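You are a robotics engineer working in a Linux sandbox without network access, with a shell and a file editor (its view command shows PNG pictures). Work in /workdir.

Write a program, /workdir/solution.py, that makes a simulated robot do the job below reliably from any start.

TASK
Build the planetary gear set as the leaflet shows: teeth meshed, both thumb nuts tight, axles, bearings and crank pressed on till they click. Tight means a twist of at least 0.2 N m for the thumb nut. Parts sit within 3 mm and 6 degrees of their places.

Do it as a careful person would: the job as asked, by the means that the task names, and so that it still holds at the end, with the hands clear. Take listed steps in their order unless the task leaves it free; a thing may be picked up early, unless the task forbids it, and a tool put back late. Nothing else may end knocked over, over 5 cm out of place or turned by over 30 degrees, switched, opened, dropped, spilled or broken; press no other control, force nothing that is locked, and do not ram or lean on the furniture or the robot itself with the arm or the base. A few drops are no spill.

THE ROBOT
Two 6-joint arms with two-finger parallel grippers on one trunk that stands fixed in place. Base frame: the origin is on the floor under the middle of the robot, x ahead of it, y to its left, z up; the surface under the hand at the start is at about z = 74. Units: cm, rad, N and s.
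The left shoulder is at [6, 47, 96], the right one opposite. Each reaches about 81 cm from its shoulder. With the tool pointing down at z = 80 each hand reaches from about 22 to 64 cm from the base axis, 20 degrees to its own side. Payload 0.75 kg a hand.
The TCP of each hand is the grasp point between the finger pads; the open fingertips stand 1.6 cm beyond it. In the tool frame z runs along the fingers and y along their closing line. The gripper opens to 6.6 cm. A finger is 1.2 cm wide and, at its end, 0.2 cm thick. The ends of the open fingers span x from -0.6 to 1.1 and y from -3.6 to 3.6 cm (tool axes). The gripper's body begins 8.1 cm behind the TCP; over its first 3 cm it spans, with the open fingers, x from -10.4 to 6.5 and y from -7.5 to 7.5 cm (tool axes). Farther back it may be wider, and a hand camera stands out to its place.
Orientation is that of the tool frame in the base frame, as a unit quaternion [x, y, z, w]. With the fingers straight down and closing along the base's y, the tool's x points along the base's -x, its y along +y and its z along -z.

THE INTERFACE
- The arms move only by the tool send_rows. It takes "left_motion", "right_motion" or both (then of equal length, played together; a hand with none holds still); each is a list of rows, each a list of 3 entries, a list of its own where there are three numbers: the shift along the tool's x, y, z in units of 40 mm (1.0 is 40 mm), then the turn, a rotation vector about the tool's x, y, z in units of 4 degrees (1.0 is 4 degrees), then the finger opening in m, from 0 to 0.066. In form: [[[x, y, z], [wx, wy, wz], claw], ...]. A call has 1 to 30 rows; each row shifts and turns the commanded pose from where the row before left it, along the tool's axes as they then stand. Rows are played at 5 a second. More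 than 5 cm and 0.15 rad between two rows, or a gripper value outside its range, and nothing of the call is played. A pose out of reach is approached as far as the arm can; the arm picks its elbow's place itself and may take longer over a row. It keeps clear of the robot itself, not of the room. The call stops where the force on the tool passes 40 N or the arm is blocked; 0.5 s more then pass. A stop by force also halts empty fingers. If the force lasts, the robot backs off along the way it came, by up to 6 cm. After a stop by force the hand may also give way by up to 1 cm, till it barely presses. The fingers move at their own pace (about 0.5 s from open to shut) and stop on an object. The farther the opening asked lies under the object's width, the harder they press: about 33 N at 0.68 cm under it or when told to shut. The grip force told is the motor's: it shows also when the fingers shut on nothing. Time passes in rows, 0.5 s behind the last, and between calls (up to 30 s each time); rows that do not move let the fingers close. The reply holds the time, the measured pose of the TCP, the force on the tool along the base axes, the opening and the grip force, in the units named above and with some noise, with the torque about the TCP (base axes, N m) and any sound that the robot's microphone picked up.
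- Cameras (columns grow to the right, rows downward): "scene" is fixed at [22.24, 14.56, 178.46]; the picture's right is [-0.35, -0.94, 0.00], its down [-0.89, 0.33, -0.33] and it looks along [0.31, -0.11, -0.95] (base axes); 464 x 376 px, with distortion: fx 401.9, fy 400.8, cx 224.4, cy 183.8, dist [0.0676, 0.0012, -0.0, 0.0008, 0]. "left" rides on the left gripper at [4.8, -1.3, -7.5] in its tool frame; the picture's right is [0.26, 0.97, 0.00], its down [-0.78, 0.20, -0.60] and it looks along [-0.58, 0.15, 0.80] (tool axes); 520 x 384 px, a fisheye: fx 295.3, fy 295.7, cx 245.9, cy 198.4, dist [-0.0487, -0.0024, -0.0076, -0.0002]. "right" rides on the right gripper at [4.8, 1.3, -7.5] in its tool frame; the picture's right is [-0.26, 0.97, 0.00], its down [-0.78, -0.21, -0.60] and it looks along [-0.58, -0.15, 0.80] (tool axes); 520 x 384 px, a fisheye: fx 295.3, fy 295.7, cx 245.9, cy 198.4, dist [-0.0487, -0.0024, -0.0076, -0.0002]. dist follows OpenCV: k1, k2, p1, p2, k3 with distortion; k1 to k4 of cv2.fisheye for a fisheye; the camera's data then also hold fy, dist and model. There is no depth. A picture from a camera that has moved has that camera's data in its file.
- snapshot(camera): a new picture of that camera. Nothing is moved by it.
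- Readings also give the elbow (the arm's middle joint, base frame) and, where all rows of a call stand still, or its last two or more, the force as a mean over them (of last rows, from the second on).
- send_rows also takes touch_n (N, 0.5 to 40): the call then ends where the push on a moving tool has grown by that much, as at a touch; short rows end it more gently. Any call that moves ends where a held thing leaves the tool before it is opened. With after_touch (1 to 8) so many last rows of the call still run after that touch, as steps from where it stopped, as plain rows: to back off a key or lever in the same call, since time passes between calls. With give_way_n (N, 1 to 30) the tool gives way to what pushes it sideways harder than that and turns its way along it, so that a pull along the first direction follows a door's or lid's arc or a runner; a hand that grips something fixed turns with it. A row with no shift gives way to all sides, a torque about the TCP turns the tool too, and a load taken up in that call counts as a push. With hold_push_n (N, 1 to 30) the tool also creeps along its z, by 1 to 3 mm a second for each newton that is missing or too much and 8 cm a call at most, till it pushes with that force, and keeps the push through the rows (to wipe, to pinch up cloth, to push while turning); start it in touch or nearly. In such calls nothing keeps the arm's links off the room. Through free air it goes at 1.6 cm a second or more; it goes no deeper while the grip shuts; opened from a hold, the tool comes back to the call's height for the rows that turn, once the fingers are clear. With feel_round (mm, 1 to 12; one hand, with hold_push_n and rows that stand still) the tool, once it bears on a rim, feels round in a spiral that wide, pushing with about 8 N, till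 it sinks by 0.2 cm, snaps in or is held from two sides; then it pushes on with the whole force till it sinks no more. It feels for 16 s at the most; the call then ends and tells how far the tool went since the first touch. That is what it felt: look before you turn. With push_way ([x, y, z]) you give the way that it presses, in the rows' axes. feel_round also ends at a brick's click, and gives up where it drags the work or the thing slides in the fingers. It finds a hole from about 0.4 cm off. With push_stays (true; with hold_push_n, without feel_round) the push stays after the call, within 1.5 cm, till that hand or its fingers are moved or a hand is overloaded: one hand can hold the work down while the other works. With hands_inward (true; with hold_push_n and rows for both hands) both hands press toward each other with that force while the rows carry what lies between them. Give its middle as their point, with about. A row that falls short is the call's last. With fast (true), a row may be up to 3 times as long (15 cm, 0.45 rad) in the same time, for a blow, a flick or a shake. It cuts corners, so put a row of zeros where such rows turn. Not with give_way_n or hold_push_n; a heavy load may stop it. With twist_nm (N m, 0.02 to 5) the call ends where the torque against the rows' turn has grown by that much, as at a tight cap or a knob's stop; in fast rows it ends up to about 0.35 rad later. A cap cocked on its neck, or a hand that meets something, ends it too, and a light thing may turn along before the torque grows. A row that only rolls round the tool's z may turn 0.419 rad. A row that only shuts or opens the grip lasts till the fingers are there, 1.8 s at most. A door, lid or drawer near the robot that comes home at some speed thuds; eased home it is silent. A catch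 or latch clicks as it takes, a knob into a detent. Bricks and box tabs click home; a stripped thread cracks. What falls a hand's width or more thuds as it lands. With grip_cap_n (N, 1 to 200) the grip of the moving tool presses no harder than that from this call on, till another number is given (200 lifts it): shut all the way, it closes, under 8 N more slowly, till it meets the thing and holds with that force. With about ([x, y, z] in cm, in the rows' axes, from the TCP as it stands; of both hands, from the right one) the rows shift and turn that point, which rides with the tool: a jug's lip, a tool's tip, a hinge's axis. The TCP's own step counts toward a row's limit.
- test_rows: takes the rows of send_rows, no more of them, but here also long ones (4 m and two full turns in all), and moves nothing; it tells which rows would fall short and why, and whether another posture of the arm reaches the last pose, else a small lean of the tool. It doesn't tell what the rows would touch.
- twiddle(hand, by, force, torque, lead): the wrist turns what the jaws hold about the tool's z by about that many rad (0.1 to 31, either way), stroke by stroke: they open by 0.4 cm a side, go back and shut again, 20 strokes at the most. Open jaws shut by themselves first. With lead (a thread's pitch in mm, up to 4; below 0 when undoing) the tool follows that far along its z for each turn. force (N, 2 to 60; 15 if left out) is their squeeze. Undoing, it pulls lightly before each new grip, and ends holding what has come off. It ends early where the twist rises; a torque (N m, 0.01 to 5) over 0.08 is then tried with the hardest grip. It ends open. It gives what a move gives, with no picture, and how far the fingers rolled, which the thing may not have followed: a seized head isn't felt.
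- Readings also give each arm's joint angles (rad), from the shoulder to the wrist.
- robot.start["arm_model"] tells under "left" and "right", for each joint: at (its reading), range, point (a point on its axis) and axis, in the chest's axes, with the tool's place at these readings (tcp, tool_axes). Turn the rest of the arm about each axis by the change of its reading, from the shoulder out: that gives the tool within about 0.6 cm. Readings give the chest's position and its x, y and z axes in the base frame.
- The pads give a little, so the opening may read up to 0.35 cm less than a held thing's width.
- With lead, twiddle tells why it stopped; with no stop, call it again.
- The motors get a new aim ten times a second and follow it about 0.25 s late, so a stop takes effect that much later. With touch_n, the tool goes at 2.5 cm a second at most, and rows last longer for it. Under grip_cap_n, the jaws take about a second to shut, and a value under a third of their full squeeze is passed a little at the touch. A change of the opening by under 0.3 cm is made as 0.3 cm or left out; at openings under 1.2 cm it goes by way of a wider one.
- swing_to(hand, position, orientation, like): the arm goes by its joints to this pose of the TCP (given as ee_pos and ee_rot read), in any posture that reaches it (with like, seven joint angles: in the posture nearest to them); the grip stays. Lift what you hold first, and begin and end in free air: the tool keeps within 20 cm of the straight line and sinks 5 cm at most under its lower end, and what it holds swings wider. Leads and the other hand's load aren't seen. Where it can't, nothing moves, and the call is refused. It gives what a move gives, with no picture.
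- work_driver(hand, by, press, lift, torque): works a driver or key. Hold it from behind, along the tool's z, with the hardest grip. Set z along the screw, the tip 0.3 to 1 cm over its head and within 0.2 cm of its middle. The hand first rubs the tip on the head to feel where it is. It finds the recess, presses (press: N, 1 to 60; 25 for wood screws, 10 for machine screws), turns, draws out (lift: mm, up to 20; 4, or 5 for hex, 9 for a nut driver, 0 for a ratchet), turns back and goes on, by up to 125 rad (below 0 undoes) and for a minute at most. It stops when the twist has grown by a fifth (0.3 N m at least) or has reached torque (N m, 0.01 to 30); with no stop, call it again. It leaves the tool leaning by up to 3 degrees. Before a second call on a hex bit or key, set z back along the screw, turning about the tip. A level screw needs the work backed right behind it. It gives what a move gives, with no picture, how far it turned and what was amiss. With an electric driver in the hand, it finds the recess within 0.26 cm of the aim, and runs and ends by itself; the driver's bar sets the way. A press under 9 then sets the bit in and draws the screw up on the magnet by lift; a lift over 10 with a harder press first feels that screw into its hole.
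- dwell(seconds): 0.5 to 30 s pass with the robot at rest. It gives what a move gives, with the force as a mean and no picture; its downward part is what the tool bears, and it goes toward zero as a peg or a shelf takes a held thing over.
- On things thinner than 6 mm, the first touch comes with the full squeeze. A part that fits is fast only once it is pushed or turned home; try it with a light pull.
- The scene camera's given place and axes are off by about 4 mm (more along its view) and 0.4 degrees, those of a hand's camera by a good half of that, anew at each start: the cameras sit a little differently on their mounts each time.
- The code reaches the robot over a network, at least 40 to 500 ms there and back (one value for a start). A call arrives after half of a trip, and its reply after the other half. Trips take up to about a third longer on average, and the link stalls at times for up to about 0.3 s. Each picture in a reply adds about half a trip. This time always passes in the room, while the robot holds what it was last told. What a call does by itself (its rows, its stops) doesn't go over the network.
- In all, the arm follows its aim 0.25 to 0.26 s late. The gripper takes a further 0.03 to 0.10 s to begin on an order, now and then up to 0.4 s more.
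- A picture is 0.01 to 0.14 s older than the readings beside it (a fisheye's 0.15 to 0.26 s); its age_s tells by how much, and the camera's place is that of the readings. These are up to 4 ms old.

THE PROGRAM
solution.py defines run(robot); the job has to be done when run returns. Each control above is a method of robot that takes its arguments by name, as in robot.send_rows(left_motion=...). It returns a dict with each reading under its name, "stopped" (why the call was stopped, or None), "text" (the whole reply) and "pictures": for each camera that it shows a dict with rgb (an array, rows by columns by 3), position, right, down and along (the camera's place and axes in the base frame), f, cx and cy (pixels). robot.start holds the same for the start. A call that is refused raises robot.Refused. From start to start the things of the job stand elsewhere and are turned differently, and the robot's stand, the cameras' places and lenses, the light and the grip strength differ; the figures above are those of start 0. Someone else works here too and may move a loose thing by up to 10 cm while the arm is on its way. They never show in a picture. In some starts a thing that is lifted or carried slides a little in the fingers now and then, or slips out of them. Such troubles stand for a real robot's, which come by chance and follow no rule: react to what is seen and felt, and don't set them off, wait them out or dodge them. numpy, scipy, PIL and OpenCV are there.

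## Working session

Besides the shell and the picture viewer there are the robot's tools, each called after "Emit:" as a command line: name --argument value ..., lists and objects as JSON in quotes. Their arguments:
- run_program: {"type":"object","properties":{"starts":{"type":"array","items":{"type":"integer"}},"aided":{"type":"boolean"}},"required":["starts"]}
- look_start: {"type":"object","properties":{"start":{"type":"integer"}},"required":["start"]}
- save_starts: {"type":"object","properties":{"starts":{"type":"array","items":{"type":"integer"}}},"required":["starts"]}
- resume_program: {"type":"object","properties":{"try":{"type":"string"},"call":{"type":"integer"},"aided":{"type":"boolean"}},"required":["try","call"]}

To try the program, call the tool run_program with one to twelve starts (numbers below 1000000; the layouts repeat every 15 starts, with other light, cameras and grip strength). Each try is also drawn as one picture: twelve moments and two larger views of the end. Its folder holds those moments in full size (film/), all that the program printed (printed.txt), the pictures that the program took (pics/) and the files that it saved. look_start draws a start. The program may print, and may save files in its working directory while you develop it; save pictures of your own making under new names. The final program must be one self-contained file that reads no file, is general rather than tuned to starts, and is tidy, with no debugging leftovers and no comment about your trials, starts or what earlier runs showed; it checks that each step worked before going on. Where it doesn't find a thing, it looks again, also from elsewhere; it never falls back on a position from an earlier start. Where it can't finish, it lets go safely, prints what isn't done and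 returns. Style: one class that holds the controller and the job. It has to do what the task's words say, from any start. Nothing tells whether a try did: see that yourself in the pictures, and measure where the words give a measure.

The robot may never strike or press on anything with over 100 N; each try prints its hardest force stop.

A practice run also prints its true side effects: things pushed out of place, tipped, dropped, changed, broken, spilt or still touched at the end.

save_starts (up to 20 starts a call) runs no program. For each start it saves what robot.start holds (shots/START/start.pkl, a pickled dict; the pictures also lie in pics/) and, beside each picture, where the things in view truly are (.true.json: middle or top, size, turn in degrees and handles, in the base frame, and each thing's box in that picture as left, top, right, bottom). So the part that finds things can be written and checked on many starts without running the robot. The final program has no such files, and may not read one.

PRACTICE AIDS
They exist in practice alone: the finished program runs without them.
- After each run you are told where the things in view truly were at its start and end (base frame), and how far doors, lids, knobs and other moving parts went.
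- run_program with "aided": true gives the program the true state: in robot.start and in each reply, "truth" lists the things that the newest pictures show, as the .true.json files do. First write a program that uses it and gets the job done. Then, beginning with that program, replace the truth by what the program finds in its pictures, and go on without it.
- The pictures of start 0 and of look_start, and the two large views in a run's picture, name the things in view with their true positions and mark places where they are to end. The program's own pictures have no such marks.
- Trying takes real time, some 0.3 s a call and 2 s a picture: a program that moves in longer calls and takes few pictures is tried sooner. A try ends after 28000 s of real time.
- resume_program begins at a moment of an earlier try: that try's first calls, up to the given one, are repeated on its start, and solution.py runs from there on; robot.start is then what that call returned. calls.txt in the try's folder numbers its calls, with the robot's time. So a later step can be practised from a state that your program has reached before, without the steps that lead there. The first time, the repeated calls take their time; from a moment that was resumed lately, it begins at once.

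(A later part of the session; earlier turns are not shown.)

```bash
cd /workdir && cat src/a_head.py src/b_shapes.py
```

```text
"""Builds the planetary gear set of the leaflet with two soft arms and their cameras.

Lengths are in cm, poses are 4 x 4 matrices in the base frame unless a name says otherwise.
"""
from types import SimpleNamespace

import cv2
import numpy as np
from scipy.linalg import block_diag
from scipy.optimize import least_squares
from scipy.spatial.transform import Rotation

TABLE = 74.0
# The corners of the area in which parts are looked for.
BENCH = np.array([[33.0, -66.0], [75.0, 56.0]])
UP = np.array([0.0, 0.0, 1.0])
SHOULDER = {"left": np.array([6.0, 47.0, 96.0]), "right": np.array([6.0, -47.0, 96.0])}
MIRROR = {"left": -1, "right": 1}
JOINT_LOW = np.array([-3.05, -1.81, 0.04, -3.05, -1.83, -3.05])
JOINT_HIGH = np.array([3.05, 1.22, 3.10, 3.05, 2.19, 3.05])
# Half the range of commands over which friction keeps each joint still (rad).
DEAD_BAND = np.array([2.3, 14.0, 7.5, 3.5, 4.0, 4.0]) * 1e-3
# The joints' stiffness (N m per rad), and those that make fine moves: waist, shoulder, wrist and roll.
STIFFNESS = np.array([370.0, 370.0, 370.0, 130.0, 130.0, 130.0])
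FINE_JOINTS = [0, 1, 4, 5]
# The middle of the fingers' ends in the tool frame, and their widest opening.
TIPS = np.array([0.3, 0.0, 1.7])
OPEN = 6.6
EXACT = 1e-4
# The fingertips travel at this height, above all that stands on the table.
SAFE = 87.0
# How far from its shoulder a hand works well with its fingers straight down.
UPRIGHT_REACH = 56.8
# Raised where a step has to be begun anew; a RuntimeError ends the job.
Mishap = InterruptedError


# ---------------------------------------------------------------- geometry

def rot_z(angle):
    c, s = np.cos(angle), np.sin(angle)
    return np.array([[c, -s, 0.0], [s, c, 0.0], [0.0, 0.0, 1.0]])


def rot_y(angle):
    c, s = np.cos(angle), np.sin(angle)
    return np.array([[c, 0.0, s], [0.0, 1.0, 0.0], [-s, 0.0, c]])


def turn(vector):
    return Rotation.from_rotvec(vector).as_matrix()


def turn_vector(matrix):
    return Rotation.from_matrix(matrix).as_rotvec()


def pose(place, axes=None):
    out = np.eye(4)
    out[:3, 3] = place
    if axes is not None:
        out[:3, :3] = axes
    return out


def upright(x, y, z=TABLE, yaw=0.0):
    return pose([x, y, z], rot_z(yaw))


def inverse(frame):
    return pose(-frame[:3, 3] @ frame[:3, :3], frame[:3, :3].T)


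def apply(frame, points):
    return np.asarray(points) @ frame[:3, :3].T + frame[:3, 3]


def shifted(frame, by):
    return pose(frame[:3, 3] + by, frame[:3, :3])


def raised(frame, height):
    return shifted(frame, height * UP)


def difference(goal, frame):
    """The shift and the turn, along the base's axes, that take frame to goal."""
    return np.r_[goal[:3, 3] - frame[:3, 3], turn_vector(goal[:3, :3] @ frame[:3, :3].T)]


def moved(frame, step):
    return pose(frame[:3, 3] + step[:3], turn(step[3:]) @ frame[:3, :3])


def bridged(start, end):
    """The poses from one to another, in steps that a row may take."""
    step = difference(end, start)
    only_rolls = np.allclose(start[:3, 2:], end[:3, 2:], rtol=0, atol=1e-9)
    count = int(max(np.linalg.norm(step[:3]) / 4.8, np.linalg.norm(step[3:]) / (0.41 if only_rolls else 0.145))) + 1
    return [moved(start, step * (k + 1) / count) for k in range(count)]


def yaw_of(frame):
    return np.arctan2(frame[1, 0] - frame[0, 1], frame[0, 0] + frame[1, 1])


def lean_of(frame):
    """The angle between a frame's z and the vertical, in degrees."""
    return np.degrees(np.arccos(np.clip(frame[2, 2], -1, 1)))


def wrap(angle, period=2 * np.pi):
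    return (angle + period / 2) % period - period / 2


def heading(angle):
    return np.array([np.cos(angle), np.sin(angle), 0.0])


def apart(a, b):
    """The level distance of two places."""
    return np.linalg.norm(np.asarray(a)[..., :2] - np.asarray(b)[..., :2], axis=-1)


def hand_pose(tips, azimuth, tilt=0.0):
    """The tool with its fingertips at a place, facing the azimuth and pointing ahead by the tilt."""
    axes = rot_z(azimuth) @ rot_y(np.pi - tilt)
    return pose(np.asarray(tips) - axes @ TIPS, axes)


def bearing(hand, place):
    x, y = np.asarray(place)[:2] - SHOULDER[hand][:2]
    return np.arctan2(y, x)


def arm_pose(hand, joints):
    m = MIRROR[hand]
    waist = rot_z(m * joints[0])
    forearm = waist @ rot_y(joints[1] + joints[2])
    wrist = SHOULDER[hand] + waist @ rot_y(joints[1]) @ [5.955, 0.0, 30.0] + 30.0 * forearm[:, 2]
    axes = forearm @ rot_z(m * joints[3]) @ rot_y(joints[4]) @ rot_z(m * joints[5])
    return pose(wrist + 19.98 * axes[:, 2], axes)


def arm_joints(hand, tool):
    """The joints that reach a pose with elbow up and wrist bent down, or None."""
    m = MIRROR[hand]
    wrist = tool[:3, 3] - 19.98 * tool[:3, 2] - SHOULDER[hand]
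    upper, crook = np.hypot(5.955, 30.0), np.arctan2(5.955, 30.0)
    cosine = (wrist @ wrist - upper ** 2 - 30.0 ** 2) / (2 * upper * 30.0)
    if abs(cosine) > 1:
        return None
    elbow, waist = np.arccos(cosine), np.arctan2(wrist[1], wrist[0])
    pitch = (np.arctan2(np.hypot(wrist[0], wrist[1]), wrist[2])
             - np.arctan2(30.0 * np.sin(elbow), upper + 30.0 * cosine))
    rest = (rot_z(waist) @ rot_y(pitch + elbow)).T @ tool[:3, :3]
    return np.array([m * waist, pitch - crook, elbow + crook, m * np.arctan2(rest[1, 2], rest[0, 2]),
                     np.arccos(np.clip(rest[2, 2], -1, 1)), m * np.arctan2(rest[2, 1], -rest[2, 0])])


def strain_of(joints):
    """Nothing for a posture well away from the joints' ends and from straight ones; endless for one too near."""
    if joints is None:
        return np.inf
    slack = min(joints[2] - 0.5, joints[4] - 0.2, 1.7 - abs(joints[3]),
                np.min(joints - JOINT_LOW) - 0.05, np.min(JOINT_HIGH - joints + [0, 0.15, 0, 0, 0, 0]) - 0.2)
    return np.inf if slack < 0 or joints[1] > JOINT_HIGH[1] - 0.06 else 6 * max(0.28 - slack, 0)


# ---------------------------------------------------------------- the parts

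def circle(radius, x=0.0, y=0.0, count=36):
    angle = np.arange(count) * 2 * np.pi / count
    return np.c_[x + radius * np.cos(angle), y + radius * np.sin(angle)]


def polygon(corners, spacing):
    corners = np.asarray(corners, float)
    sides = zip(corners, np.roll(corners, -1, axis=0))
    return np.vstack([np.linspace(a, b, max(1, round(np.linalg.norm(b - a) / spacing)), endpoint=False)
                      for a, b in sides])


def rectangle(half_x, half_y, spacing):
    return polygon([[half_x, half_y], [-half_x, half_y], [-half_x, -half_y], [half_x, -half_y]], spacing)


def toothed(count, flank, spacing):
    """A gear's outline with a tooth on the x axis; flank lists (radius, half width) from root to tip."""
    flank = np.asarray(flank, float)
    tooth = np.vstack([flank * [1, -1], flank[::-1]])
    return polygon(np.vstack([tooth @ rot_z(2 * np.pi * k / count)[:2, :2].T for k in range(count)]), spacing)


def shape(colour, solids, marks=()):
    """A part as the cameras see it, standing on z = 0.

    Solids are prisms (outlines, bottom, top) of one colour. Marks are level outlines
    (points, height, colour) with that colour on their left.
    """
    return {"colour": colour, "solids": solids, "marks": list(marks),
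            "radius": max(np.linalg.norm(lines[0], axis=1).max() for lines, _, _ in solids),
            "height": max(top for _, _, top in solids)}


PLATE_TOP = 1.8
POST_TOP = 7.8
SHAFT_TOP = 8.7
# The foot of the crank's peg in the crank's frame.
PEG = np.array([1.8, 0.0, 1.6])
# How far the plate may seem to have moved between two looks (a covariance).
PLATE_DOUBT = np.diag(np.square([0.3, 0.3, 0.15, 0.01, 0.01, 0.02]))
PLATE_CORNERS = np.array([[9.8, 7.2], [-9.8, 7.2], [-9.8, -7.2], [9.8, -7.2]])
# The plate follows a post that is pulled as a trailer of this length does.
TRAIL = 24.0
POSTS = np.array([[8.0, 0.0, 0.0], [-8.0, 0.0, 0.0]])
AXLES = np.array([[3.6, 0.0, 0.0], [-3.6, 0.0, 0.0], [0.0, 3.6, 0.0], [0.0, -3.6, 0.0]])
# The leaflet's steps: each part, where its foot sits on the plate, and the height at which it starts onto that seat.
STEPS = [("bearing", 1.2 * UP, PLATE_TOP), *[("axle", at + 0.6 * UP, PLATE_TOP) for at in AXLES],
         ("ring", PLATE_TOP * UP, PLATE_TOP), *[("planet", at + 1.9 * UP, 4.8) for at in AXLES],
         ("sun", 1.3 * UP, 1.9), *[("sleeve", at + PLATE_TOP * UP, POST_TOP) for at in POSTS],
         ("bridge", 5.2 * UP, POST_TOP), ("bearing", 5.6 * UP, SHAFT_TOP),
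         *[("nut", at + 6.2 * UP, POST_TOP) for at in POSTS], ("collar", 6.3 * UP, SHAFT_TOP),
         ("crank", 7.5 * UP, SHAFT_TOP), ("knob", 9.1 * UP, 9.9)]
# The parts that click home: the opening of the fingertips that press on them, and the height of the face they press.
PRESSED = {"bearing": (1.35, 0.7), "axle": (0.0, 1.32), "crank": (0.0, 1.6), "knob": (0.0, 2.8)}
# The twist (N m), beyond the wrist's own friction, at which a nut is safely tighter than asked.
TIGHT = 0.34
# The parts that are told by their colour, the large ones first; axles and bearings are found by their rack.
KIT = {"plate": 1, "ring": 1, "bridge": 1, "sun": 1, "crank": 1, "planet": 4, "knob": 1, "collar": 1, "nut": 2,
       "sleeve": 2}
# The parts that are put aside when they come nearer than CLEAR to the plate's way.
SMALL = ("crank", "knob", "collar", "nut", "sleeve")
CLEAR = 1.6
# Where the parts stand in their rack, whose x runs along the row of axles.
RACK = {"axle": [[x, 0.0, 0.2] for x in (6.3, 2.1, -2.1, -6.3)], "sun": [[-4.8, -4.6, 0.8]],
        "bearing": [[1.2, -4.6, 2.2], [6.2, -4.6, 2.2]]}
# How far above its foot each part is taken, and its width there.
GRIPS = {"bearing": (0.4, 2.2), "axle": (1.9, 0.8), "ring": (0.5, 1.3), "planet": (1.7, 1.8), "sun": (2.25, 1.8),
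         "sleeve": (1.9, 1.8), "bridge": (0.35, 3.2), "nut": (0.3, 2.75), "collar": (0.45, 1.55),
         "crank": (0.55, 5.25), "knob": (1.7, 1.5), "post": (3.3, 0.8)}
TOOTH_PITCH = {"ring": np.pi / 18, "planet": np.pi / 6, "sun": np.pi / 6, "nut": np.pi / 5}
# The parts that keep some play on the plate, so that they can't tell where it is.
PLAYING = ("ring", "planet", "sun", "nut", "knob")
# The room that a part takes up, as rounded blocks: x, y, half length, half width, rounding, top.
BULKS = {"plate": [(0, 0, 9.8, 7.2, 0, PLATE_TOP), (8, 0, 0, 0, 0.4, POST_TOP), (-8, 0, 0, 0, 0.4, POST_TOP)],
         "bridge": [(0, 0, 9.4, 1.6, 0, 1.0)], "rack": [(0, -2.3, 8.5, 4.5, 0, 1.2)],
         "axle": [(0, 0, 0, 0, 0.65, 1.45), (0, 0, 0, 0, 0.4, 4.2)],
         "planet": [(0, 0, 0, 0, 2.0, 1.1), (0, 0, 0, 0, 0.9, 2.6)],
         "sun": [(0, 0, 0, 0, 2.0, 1.9), (0, 0, 0, 0, 0.9, 2.9), (0, 0, 0, 0, 0.4, 7.4)]}
PINION = toothed(12, [[1.44, .21], [1.8, .14], [2.0, .04]], 0.16)
SEAL = [(circle(0.94), 0.7, "dark"), (circle(0.6, count=20)[::-1], 0.7, "dark")]
SHAPES = {
    "plate": shape("grey", [([rectangle(9.8, 7.2, 0.45)], 0.4, PLATE_TOP)]),
    "post": shape("any", [([circle(0.4, count=16)], PLATE_TOP, POST_TOP - 0.1)]),
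    "shaft": shape("any", [([circle(0.4, count=16)], 2.9, 7.3)]),
    "bearing": shape(None, [([circle(1.1)], 0, 0.7)], SEAL),
    "axle": shape(None, [([circle(0.4, count=16)], 0, 4.2), ([circle(0.65, count=24)], 1.2, 1.32)],
                  [(circle(0.65, count=24), 1.32, "steel"), (circle(0.39, count=16), 4.12, "steel")]),
    "set axle": shape(None, [([circle(0.4, count=16)], 0, 4.2), ([circle(0.65, count=24)], 1.2, 1.32)],
                      [(circle(0.65, count=24), 1.32, "any"), (circle(0.37, count=16), 4.16, "any")]),
    "held axle": shape("any", [([circle(0.4, count=24)], 0.05, 1.5), ([circle(0.65, count=32)], 1.2, 1.32)],
                       [(circle(0.33, count=16), 4.2, "any")]),
    "ring": shape("blue", [([circle(6.6, count=120), toothed(36, [[5.72, .27], [5.2, .03]], 0.3)[::-1]], 0, 1.4)]),
    "planet": shape("yellow", [([PINION], 0, 1.1), ([circle(0.89)], 1.1, 2.6)],
                    [(circle(0.42, count=20), 2.6, "dark")]),
    "sun": shape("red", [([PINION], 1.0, 1.9), ([circle(0.9)], 1.9, 2.9)]),
    "sleeve": shape("white", [([circle(0.9)], 0.08, 3.36)], [(circle(0.44, count=20), 3.36, "dark")]),
    "bridge": shape("orange", [([rectangle(9.4, 1.6, 0.4)], 0, 1.0)],
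                    [(circle(0.445, x, 0, 14), 1.0, "dark") for x, _, _ in POSTS]),
    "nut": shape("dark", [([circle(np.tile([1.41, 1.36, 1.32, 1.32, 1.36], 10), count=50)], 0.5, 1.4)],
                 [(circle(0.63, count=20)[::-1], 1.35, "dark")]),
    "collar": shape("green", [([circle(0.78)], 0, 1.05)], [(circle(0.42, count=20), 1.05, "dark")]),
    "crank": shape("green", [([circle(2.61, count=60)], 0.3, 1.6)]),
    "knob": shape("purple", [([circle(0.7)], 0.05, 1.3), ([circle(0.77)], 1.3, 2.55), ([circle(0.6)], 2.55, 2.8)]),
}


def new_part(kind, frame):
    return SimpleNamespace(kind=kind, frame=frame, built=False, lost=False)


def blocks_of(part):
    rows = BULKS.get(part.kind) or [(0, 0, 0, 0, SHAPES[part.kind]["radius"], SHAPES[part.kind]["height"])]
    return [(inverse(part.frame @ upright(x, y, top)), [half_x, half_y], rounding)
            for x, y, half_x, half_y, rounding, top in rows]


def clearance(points, parts):
    """How far points stay from the table and from parts; a gap above them counts fourfold."""
    least = 4 * (points[:, 2].min() - TABLE)
    for part in parts:
        for to_top, half, rounding in blocks_of(part):
            local = apply(to_top, points)
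            beside = np.linalg.norm(np.maximum(np.abs(local[:, :2]) - half, 0), axis=1) - rounding
            least = min(least, np.maximum(beside, 4 * local[:, 2]).min())
    return least


def room(kind, frame, parts):
    """How far a part's outline at a frame stays from those of other parts."""
    line = SHAPES[kind]["solids"][0][0][0]
    points = apply(frame, np.c_[np.vstack([line, 0.5 * line, [[0, 0]]]), np.zeros(2 * len(line) + 1)])
    return min([99.0] + [np.linalg.norm(np.maximum(np.abs(apply(to_top, points)[:, :2]) - half, 0), axis=1).min()
                         - rounding for part in parts for to_top, half, rounding in blocks_of(part)[:1]])


def outline_on_table(part):
    """Points round the room that a part takes up, and how far it reaches beyond them."""
    to_top, half, rounding = blocks_of(part)[0]
    line = rectangle(*half, 2.0) if any(half) else np.zeros((1, 2))
    return apply(inverse(to_top), np.c_[line, np.zeros(len(line))])[:, :2], rounding


def plate_points(states, points):
    """Where points of the plate are at each of its states (x, y, yaw), all as complex numbers."""
    return (states[..., :1] + 1j * states[..., 1:2]) + np.exp(1j * states[..., 2:]) * (points[:, 0] + 1j * points[:, 1])


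def plate_gap(states, part):
    """How far the plate stays from a part, over the states along the second last axis."""
    points, rounding = outline_on_table(part)
    local = (points @ [1, 1j] - (states[..., :1] + 1j * states[..., 1:2])) * np.exp(-1j * states[..., 2:])
    beyond = np.abs([local.real, local.imag]).T - PLATE_CORNERS[0]
    return (np.linalg.norm(np.maximum(beyond, 0), axis=-1) + np.minimum(beyond.max(axis=-1), 0)).T.min(axis=(-1, -2)) - rounding


def pulled(states, side, goal):
    """The plate's states on its way while the post on one side (1 or -1) is pulled straight to a goal."""
    arm = side * POSTS[0, 0]
    yaw = states[:, 2]
    post = states[:, 0] + 1j * states[:, 1] + arm * np.exp(1j * yaw)
    step, way = (goal - post) / 6, []
    for _ in range(6):
        post, yaw = post + step, yaw + side * (step * np.exp(-1j * yaw)).imag / TRAIL
        middle = post - arm * np.exp(1j * yaw)
        way.append(np.c_[middle.real, middle.imag, yaw])
    return np.stack(way, axis=1)


def holds_of(kind, off_middle=False):
    """The ways to hold an upright part, as its pose in the tool frame, the steepest first."""
    spots = [(0, 0)]
    if kind == "ring":
        spots = [(0, 5.9), (0, -5.9)]
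    elif kind == "nut":
        spots = [(-TIPS[0], 0)]
    elif kind == "bridge" and off_middle:
        spots = [(x, 0) for x in (0, 3, -3)]
    beyond = 1.6 if kind == "post" else 0.0
    return [inverse(hand_pose([x + beyond * np.sin(tilt), y, GRIPS[kind][0] + 0.3 * np.sin(tilt)], 0, tilt))
            for tilt in np.radians(np.arange(0, 41, 4)) for x, y in spots]


def yaws_of(kind):
    """The turns about its axis that leave a part the same to the fingers."""
    return [0, np.pi] if kind == "bridge" else np.radians(np.arange(0, 360, 10))


def finger_sections(opening, side):
    """The corners of one finger's cross-sections from its end to its root, in the tool frame."""
    sections = [(0.0, -0.2, 0.82, 0.1), (2.5, -1.1, 1.3, 1.35), (5.0, -2.1, 2.0, 2.55), (5.8, -2.4, 2.85, 2.85),
                (6.6, -2.7, 3.1, 3.0), (7.5, -2.6, 2.6, 3.0), (9.3, -2.1, 2.1, 3.0)]
    return np.array([[[x, side * (opening / 2 + y), 1.6 - depth]
                      for x, y in ((back, .1 * depth), (front, .1 * depth), (front, outer), (back, outer))]
                     for depth, back, front, outer in sections])


def hand_points(hand, opening):
    """Points all over the fingers, the gripper's body and its camera, in the tool frame."""
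    points = []
    for side in (1, -1):
        sections = finger_sections(opening, side)
        rings = np.concatenate([np.linspace(sections, np.roll(sections, 1, axis=1), 4, endpoint=False)[k]
                                for k in range(4)], axis=1)
        points.append(np.linspace(rings[:-1], rings[1:], 3, endpoint=False).reshape(-1, 3))
    points.append([[x, y, -7.8] for x in (-2.5, 0, 2.5) for y in np.arange(-7.5, 7.6, 1.5)])
    points.append([[x, 1.3 * MIRROR[hand] + y, z] for x, z in ((4, -8), (5, -7.4), (6.4, -8.6)) for y in (-1, 0, 1)])
    points.append([[x, y, -10.5] for x in (-5, -8, -10.5) for y in (-2.5, 0, 2.5)])
    return np.vstack(points)


def finger_outline(hand):
    """Points and tangents on the edges of the open fingers' ends, in the tool frame."""
    points, tangents = [], []
    for side in (1, -1):
        near = side == MIRROR[hand]
        back, front = np.array([-0.2, -0.008, 1.616]), np.array([0.82, -0.008, 1.616])
        edges = [([1.18, 1.09, -0.384], front + [0, 0.136 * near, 0], 12), (front, back, 7),
                 (back, [-1.275, 0.294, -1.384], 14)]
        for start, end, count in edges:
            line = (np.linspace(start, end, count + 4)[2:-2] + [0, OPEN / 2, 0]) * [1, side, 1]
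            points.append(line)
            tangents.append(np.tile(side * (line[1] - line[0]), (count, 1)))
    return np.vstack(points), np.vstack(tangents)
```

```bash
cd /workdir && cat src/c_vision.py
```

```text
# ---------------------------------------------------------------- seeing

# How much a pixel looks like each colour, from the logarithms of its green and blue shares
# and of its brightness, all counted from the wood of the table.
COLOURS = {
    "steel": lambda g, b, light: 1.6 * np.clip(b, -0.1, 0.5),
    "grey": lambda g, b, light: np.clip(1.2 * b - light, -0.3, 0.9),
    "dark": lambda g, b, light: -light,
    "white": lambda g, b, light: 2.0 * (light + (2 * b - g) / 3),
    "yellow": lambda g, b, light: 1.5 * np.clip(g - b - 1.5 * np.abs(g), -0.25, 0.6),
    "orange": lambda g, b, light: 0.7 * np.clip(-b - 2 * np.abs(g + 0.43), -0.7, 0.9),
    "red": lambda g, b, light: np.clip(-g - 0.1, 0, 0.9),
    "blue": lambda g, b, light: np.clip(b - 0.3, 0, 1.0),
    "green": lambda g, b, light: np.clip(g - 0.05, 0, 0.8),
    "purple": lambda g, b, light: 1.5 * np.clip(np.minimum(b + 0.1, b - 2 * g), 0, 0.6),
}
# The least strength at which a pixel counts as a vivid colour, or else as a neutral one.
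VIVID = {"yellow": 0.3, "orange": 0.2, "red": 0.25, "blue": 0.45, "green": 0.3, "purple": 0.42}
NEUTRAL = {"steel": 0.25, "grey": 0.45, "dark": 0.6, "white": 0.4}


def camera_pose(picture):
    axes = np.array([picture["right"], picture["down"], picture["along"]], float).T
    return pose(picture["position"], Rotation.from_matrix(axes).as_matrix())


def project(view, points):
    """The pixels of points that are given in the camera's frame."""
    x, y, z = np.moveaxis(points, -1, 0)
    k = view["dist"]
    if view["model"] == "fisheye":
        off = np.hypot(x, y) + 1e-12
        angle = np.minimum(np.arctan2(off, z), 1.3)
        a2 = angle ** 2
        scale = angle * (1 + a2 * (k[0] + a2 * (k[1] + a2 * (k[2] + a2 * k[3])))) / off
        x, y = x * scale, y * scale
    else:
        x, y = x / z, y / z
        r2 = x * x + y * y
        scale = 1 + r2 * (k[0] + r2 * (k[1] + r2 * k[4]))
        x, y = (x * scale + 2 * k[2] * x * y + k[3] * (r2 + 2 * x * x),
                y * scale + k[2] * (r2 + 2 * y * y) + 2 * k[3] * x * y)
    return np.stack([view["f"] * x + view["cx"], view["fy"] * y + view["cy"]], axis=-1)


def pixels_of(view, points):
    return project(view, apply(inverse(view["eye"]), points))


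def on_level(view, pixels, height):
    """Where the rays through pixels meet the level of that height."""
    lens = np.array([[view["f"], 0, view["cx"]], [0, view["fy"], view["cy"]], [0, 0, 1]])
    undistort = cv2.fisheye.undistortPoints if view["model"] == "fisheye" else cv2.undistortPoints
    flat = undistort(np.asarray(pixels, float).reshape(-1, 1, 2), lens, np.asarray(view["dist"], float))[:, 0]
    rays = np.c_[flat, np.ones(len(flat))] @ view["eye"][:3, :3].T
    origin = view["eye"][:3, 3]
    return origin + rays * ((height - origin[2]) / np.minimum(rays[:, 2], -1e-3))[:, None]


def sample(image, pixels, outside=None):
    grid = pixels.reshape(len(pixels), -1, 2).astype(np.float32)
    border = cv2.BORDER_REPLICATE if outside is None else cv2.BORDER_CONSTANT
    values = cv2.remap(image, grid, None, cv2.INTER_LINEAR, borderMode=border, borderValue=outside or 0)
    return values.reshape(pixels.shape[:-1] + image.shape[2:])


def make_view(picture, eye):
    """A picture made ready for measuring, taken from the pose eye."""
    view = {key: picture[key] for key in ("f", "fy", "cx", "cy", "dist", "model")}
    smooth = cv2.GaussianBlur(np.asarray(picture["rgb"], np.float32), (0, 0), 0.7)
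    rows, columns = np.indices(smooth.shape[:2])
    blind = np.hypot(columns - view["cx"], rows - view["cy"]) > 0.94 * view["f"]
    view.update(eye=eye, rgb=smooth, wood=np.zeros(3), maps={}, blind=blind.astype(np.uint8) * 255)
    return view


def wood_colour(view):
    """The logarithm of the table's colour in a view, or None where too little of it shows."""
    grid = np.stack(np.meshgrid(np.arange(42.0, 74), np.arange(-55.0, 55), [TABLE]), axis=-1).reshape(-1, 3)
    pixels = pixels_of(view, grid)
    colours = sample(view["rgb"], pixels)[sample(view["blind"], pixels, 255) == 0]
    colours = colours[(colours[:, 0] > 1.25 * colours[:, 2]) & (colours[:, 0] > 70) & (colours[:, 0] < 250)]
    return np.log(np.median(colours, axis=0) + 12) if len(colours) > 60 else None


def shares(view):
    if "shares" not in view["maps"]:
        red, green, blue = np.moveaxis((np.log(view["rgb"] + 12) - view["wood"]).astype(np.float32), -1, 0)
        view["maps"]["shares"] = green - red, blue - red, (red + green + blue) / 3
    return view["maps"]["shares"]


def colour_map(view, colour):
    if colour not in view["maps"]:
        view["maps"][colour] = COLOURS[colour](*shares(view))
    return view["maps"][colour]


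def fill(mask, outlines, value=255):
    cv2.fillPoly(mask, [np.round(np.clip(line, -3000, 3000) * 16).astype(np.int32) for line in outlines],
                 float(value), shift=4)


def slices(view, form, frame):
    """Level cuts through a shape, close enough to cover it in a view: their heights and outlines in pixels."""
    seen = inverse(view["eye"]) @ frame
    for lines, bottom, top in form["solids"]:
        low, high = ([project(view, apply(seen, np.c_[line, np.full(len(line), z)])) for line in lines]
                     for z in (bottom, top))
        for share in np.linspace(0, 1, int(min(np.abs(high[0] - low[0]).max() / 1.5, 80)) + 2):
            yield frame[2, 3] + bottom + share * (top - bottom), [a + share * (b - a) for a, b in zip(low, high)]


def paint(view, form, frame, mask=None):
    """Marks the pixels that a shape covers."""
    mask = np.zeros_like(view["blind"]) if mask is None else mask
    for _, outlines in slices(view, form, frame):
        fill(mask, outlines)
    return mask


def skyline(view, forms):
    """For each pixel, the height at which its ray first meets one of the (shape, frame) pairs."""
    heights = np.zeros(view["blind"].shape, np.float32)
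    for height, outlines in sorted((cut for form in forms for cut in slices(view, *form)), key=lambda cut: cut[0]):
        fill(heights, outlines, height)
    return heights


def paint_fingers(view, mount, opening):
    """Marks the pixels that the fingers of a camera's own hand cover."""
    mask = np.zeros_like(view["blind"])
    for side in (1, -1):
        sections = finger_sections(opening, side)
        pixels = project(view, apply(inverse(mount), np.linspace(sections, np.roll(sections, 1, axis=1), 4)))
        for k in range(len(sections) - 1):
            fill(mask, [cv2.convexHull(pixels[:, k:k + 2].reshape(-1, 2).astype(np.float32))[:, 0]])
    return mask


def edge_pixels(view, seen, points, tangents):
    """The pixels of edge points, and the directions there from the edges' left to their right."""
    pixels = project(view, apply(seen, points))
    along = project(view, apply(seen, points + 0.01 * tangents)) - pixels
    along /= np.linalg.norm(along, axis=1, keepdims=True) + 1e-12
    return pixels, np.c_[-along[:, 1], along[:, 0]]


def outline(view, part, frame):
    """The points, tangents and colours of the edges that a part shows to a view."""
    seen = inverse(view["eye"]) @ frame
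    eye = inverse(seen)[:3, 3]
    pieces = []

    def level(line, heights):
        along = np.roll(line, -1, axis=0) - np.roll(line, 1, axis=0)
        along /= np.linalg.norm(along, axis=1, keepdims=True)
        return np.c_[line, np.broadcast_to(heights, len(line))], np.c_[along, np.zeros(len(line))]

    for lines, bottom, top in part["solids"] if part["colour"] else ():
        for line in lines:
            points, along = level(line, top)
            facing = ((eye - points) * np.cross(along, UP)).sum(axis=1)
            points[facing > 0, 2] = bottom
            pieces.append((points, along))
            heights = np.arange(bottom + 0.12, top - 0.05, 0.16)
            for k in np.flatnonzero((facing > 0) != (np.roll(facing, 1) > 0)) if len(line) <= 60 else ():
                corner = line[k] if abs(facing[k]) < abs(facing[k - 1]) else line[k - 1]
                pieces.append((np.c_[np.tile(corner, (len(heights), 1)), heights],
                               np.tile(-UP if facing[k] > 0 else UP, (len(heights), 1))))
    edges = []
    if pieces:
        points, tangents = (np.vstack(column) for column in zip(*pieces))
        pixels, normals = edge_pixels(view, seen, points, tangents)
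        covered = paint(view, part, frame)
        keep = (sample(covered, pixels + 2.2 * normals) < 60) & (sample(covered, pixels - 1.2 * normals) > 190)
        edges.append((points[keep], tangents[keep], np.full(keep.sum(), part["colour"], object)))
    for line, height, colour in part["marks"]:
        edges.append((*level(line, height), np.full(len(line), colour, object)))
    return tuple(np.concatenate(column) for column in zip(*edges))


def contrast(view, colours, inner, outer):
    out = np.zeros(inner.shape[:-1], np.float32)
    for colour in set(colours):
        mine = colours == colour
        if colour == "any":
            ratio = (sample(view["rgb"], inner[mine]) + 12) / (sample(view["rgb"], outer[mine]) + 12)
            out[mine] = 0.5 * np.minimum(np.linalg.norm(np.log(ratio), axis=-1), 0.45)
        else:
            out[mine] = sample(colour_map(view, colour), inner[mine]) - sample(colour_map(view, colour), outer[mine])
    return out


def find_edges(view, colours, pixels, normals, reach):
    """How far along each normal the best edge lies, and whether there is one."""
    steps = np.arange(-reach, reach + 0.01, 0.5)
    line = pixels[:, None] + steps[:, None] * normals[:, None]
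    drop = contrast(view, colours, line - normals[:, None], line + normals[:, None])
    best = np.argmax(np.minimum(drop, 0.25 + 0.3 * drop) * (1 - 0.3 * (steps / reach) ** 2), axis=1)
    across = steps[best, None] + np.arange(-2.5, 2.51, 0.5)
    profile = sample(view["rgb"], pixels[:, None] + across[..., None] * normals[:, None])
    change = profile[:, :1] - profile[:, -1:]
    inside = ((profile - profile[:, -1:]) * change).sum(axis=2) / ((change ** 2).sum(axis=2) + 1e-6)
    offsets = steps[best] + 0.5 * np.clip(inside[:, 1:-1], 0, 1).sum(axis=1) - 2.25
    return offsets, drop[np.arange(len(best)), best] > 0.09


def best_shift(view, colours, pixels, normals, reach):
    """The shift in the picture that lays an outline best onto edges."""
    steps = np.linspace(-reach, reach, 2 * int(reach / 1.5) + 1)
    shifts = np.stack(np.meshgrid(steps, steps), axis=-1).reshape(-1, 2)
    grid = pixels[:, None] + shifts
    drop = contrast(view, colours, grid - 1.5 * normals[:, None], grid + 1.5 * normals[:, None])
    score = np.clip(drop, -0.1, 0.4).sum(axis=0) * (1 - 0.15 * (shifts ** 2).sum(axis=1) / reach ** 2)
    return shifts[np.argmax(score)]


def fit_edges(view, edges_at, guess, doubt, search=0, blind=None):
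    """Moves a frame until its edges lie on those of the picture.

    doubt is the covariance of the guess along and about the base's axes, search how many pixels it
    may be off. The edges of one colour may all seem a little wider or narrower than they are.
    Gives the frame, the share of the edge points in sight that were found, their number, and the
    doubt that is left.
    """
    blind = view["blind"] if blind is None else view["blind"] | blind
    blind = cv2.dilate(blind, np.ones((5, 5), np.uint8))
    to_eye, frame = inverse(view["eye"]), guess
    for stage, reach in enumerate(([search] if search else []) + [5, 3, 2, 2]):
        points, tangents, colours = edges_at(frame)
        pixels, normals = edge_pixels(view, to_eye @ frame, points, tangents) if len(points) else (points, points)
        shown = sample(blind, pixels, 255) == 0 if len(points) else np.zeros(0, bool)
        if shown.sum() < 8:
            return guess, 0.0, 0, doubt
        points, colours, pixels, normals = points[shown], colours[shown], pixels[shown], normals[shown]
        if search and stage == 0:
            goals, found = pixels + best_shift(view, colours, pixels, normals, search), np.ones(len(points), bool)
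        else:
            offsets, found = find_edges(view, colours, pixels, normals, reach)
            goals = pixels + offsets[:, None] * normals
        trust = found / (0.25 ** 2 * max(1.0, found.sum() / 20))
        groups = (colours[:, None] == np.array(sorted(set(colours)), object)).astype(float)
        widths = np.zeros(groups.shape[1])
        prior = block_diag(np.linalg.inv(doubt), np.eye(len(widths)) / 0.4 ** 2)
        for _ in range(4):
            world = apply(frame, points)
            pixels = project(view, apply(to_eye, world))
            miss = ((goals - pixels) * normals).sum(axis=1) - groups @ widths
            slope = np.stack([((project(view, apply(to_eye, world + 1e-3 * axis)) - pixels) * normals).sum(axis=1)
                              for axis in np.eye(3)], axis=1) / 1e-3
            slope = np.c_[slope, np.cross(world - frame[:3, 3], slope), groups]
            weight = trust / (1 + (miss / (0.35 * reach if reach > 2 else 0.7)) ** 2) ** 2
            left = np.linalg.inv(slope.T @ (slope * weight[:, None]) + prior)
            step = left @ (slope.T @ (weight * miss) + prior @ np.r_[difference(guess, frame), -widths])
            frame, widths = moved(frame, step[:6]), widths + step[6:]
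    good = found & (np.abs(miss) < 0.9)
    return frame, good.mean(), int(good.sum()), left[:6, :6]


def fit_part(view, part, guess, spread, search=0, blind=None):
    return fit_edges(view, lambda frame: outline(view, part, frame), guess, np.diag(np.square(spread)), search, blind)


def joint_outline(view, forms, cover, origin):
    """The edges that several (shape, frame) pairs show past all that may cover them, in the frame origin."""
    heights, edges = skyline(view, forms + cover), []
    for form, frame in forms:
        points, tangents, colours = outline(view, form, frame)
        if len(points):
            pixels, normals = edge_pixels(view, inverse(view["eye"]) @ frame, points, tangents)
            before = np.maximum(*(sample(heights, pixels + off * normals) for off in (2.2, 4.0)))
            shown = before < apply(frame, points)[:, 2] + 0.2
            local = inverse(origin) @ frame
            edges.append((apply(local, points[shown]), tangents[shown] @ local[:3, :3].T, colours[shown]))
    return tuple(np.concatenate(column) for column in zip(*edges))


def peg_turn(view, crank):
    """How far the peg is turned from the x of a crank's frame, and how clearly its dark side shows there."""
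    eye = apply(inverse(crank), view["eye"][:3, 3])
    turns, scores = np.radians(np.arange(0, 360, 0.5)), []
    for angle in turns:
        foot = rot_z(angle) @ PEG
        facing = np.arctan2(eye[1] - foot[1], eye[0] - foot[0])
        side = [foot + 0.27 * heading(facing + off) + z * UP for off in np.linspace(-1, 1, 5) for z in (0.1, 0.2, 0.3)]
        disc = [foot + 0.44 * heading(facing + off) for off in np.linspace(-1.9, 1.9, 15)]
        light = sample(shares(view)[2], pixels_of(view, apply(crank, [side, disc]))).mean(axis=1)
        scores.append(light[1] - light[0])
    return turns[np.argmax(scores)], max(scores)


def blobs(view, colour):
    """The patches of a colour, each cut off at half its own strength, as lists of pixels."""
    strength, barred = colour_map(view, colour), view["blind"] > 0
    if colour in NEUTRAL:
        barred |= np.any([colour_map(view, other) > least for other, least in VIVID.items()], axis=0)
    if colour == "white":
        strength = strength - cv2.medianBlur(np.clip(strength * 100, 0, 255).astype(np.uint8), 61) / 100
    lit = (strength > {**VIVID, **NEUTRAL}[colour]) & ~barred
    count, labels, boxes, _ = cv2.connectedComponentsWithStats(lit.astype(np.uint8))
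    for label, (left, top, width, height, area) in enumerate(boxes):
        if label and area >= 6:
            box = np.s_[top:top + height, left:left + width]
            inside = np.where(labels[box] == label, strength[box], 0)
            strong = inside > 0.5 * np.percentile(inside[inside > 0], 85)
            count, pieces = cv2.connectedComponents(strong.astype(np.uint8))
            for piece in np.flatnonzero(np.bincount(pieces[strong]) >= 6):
                yield np.argwhere(pieces == piece)[:, ::-1] + [left, top]


def match(view, form, frame, pixels):
    """Shifts a shape onto a blob; gives its frame and the share of their pixels that both have."""
    level = frame[2, 3] + form["height"] / 2
    for last in (False, False, True):
        covered = paint(view, form, frame) & ~view["blind"]
        if not covered.any():
            return frame, 0.0
        if not last:
            seen, drawn = on_level(view, [pixels.mean(axis=0), cv2.findNonZero(covered).mean(axis=(0, 1))], level)
            frame = shifted(frame, seen - drawn)
    both = np.count_nonzero(covered[pixels[:, 1], pixels[:, 0]])
    return frame, both / (len(pixels) + np.count_nonzero(covered) - both)


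def sightings(view, kind, height=TABLE):
    """The (frame, likeness) pairs of all that looks like an upright part with its foot at a height."""
    form, found = SHAPES[kind], []
    for pixels in blobs(view, form["colour"]):
        spots = on_level(view, pixels[::len(pixels) // 400 + 1], height + form["height"] / 2)[:, :2]
        spread, axes = np.linalg.eigh(np.cov(spots.T))
        x, y = spots.mean(axis=0)
        size = np.sqrt(max(spread[1], 0)) / max(form["radius"], form["height"] / 3)
        if BENCH[0, 0] < x < BENCH[1, 0] and BENCH[0, 1] < y < BENCH[1, 1] and 0.15 < size < 2.0:
            yaw = wrap(np.arctan2(axes[1, 1], axes[0, 1]) + np.pi / 2, np.pi) - np.pi / 2
            found.append(match(view, form, upright(x, y, height, yaw), pixels))
    return sorted(found, key=lambda pair: -pair[1])


def rack_frame(view, sun):
    """The rack's frame, from the sun gear in it and the turn at which steel shows in all its other places, or None."""
    steel = [[[x, y, z + share * SHAPES[kind]["height"]] for share in (0.35, 0.55, 0.75, 0.95)]
             for kind in ("axle", "bearing") for x, y, z in RACK[kind]]
    frames = [upright(*sun[:2, 3], TABLE, yaw) @ pose(-np.array(RACK["sun"][0]) * [1, 1, 0])
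              for yaw in np.radians(np.arange(360))]
    strength = cv2.morphologyEx(colour_map(view, "steel"), cv2.MORPH_TOPHAT, np.ones((31, 31), np.uint8))
    strength = cv2.GaussianBlur(strength * (cv2.dilate(view["blind"], np.ones((13, 13), np.uint8)) == 0), (0, 0), 2)
    scores = sample(strength, pixels_of(view, np.array([apply(frame, steel) for frame in frames])), 0.0)
    scores = np.clip(scores, 0, 0.4).mean(axis=2)
    best = np.argmax(np.sqrt(scores).sum(axis=1))
    return frames[best] if np.count_nonzero(scores[best] > 0.12) >= 5 else None


def table_front(view):
    """How clearly the scene shows the table's front edge, and at which x."""
    xs = np.arange(BENCH[0, 0] - 2, BENCH[0, 0] + 12, 0.25)
    grid = np.stack(np.meshgrid(xs, np.arange(-35.0, 30), [TABLE], indexing="ij"), axis=-1)[:, :, 0]
    colours = np.log(sample(view["rgb"], pixels_of(view, grid)) + 12)
    steps = np.percentile(np.linalg.norm(colours[4:] - colours[:-4], axis=-1), 40, axis=1)
    return steps.max(), xs[2 + np.argmax(steps)]
```

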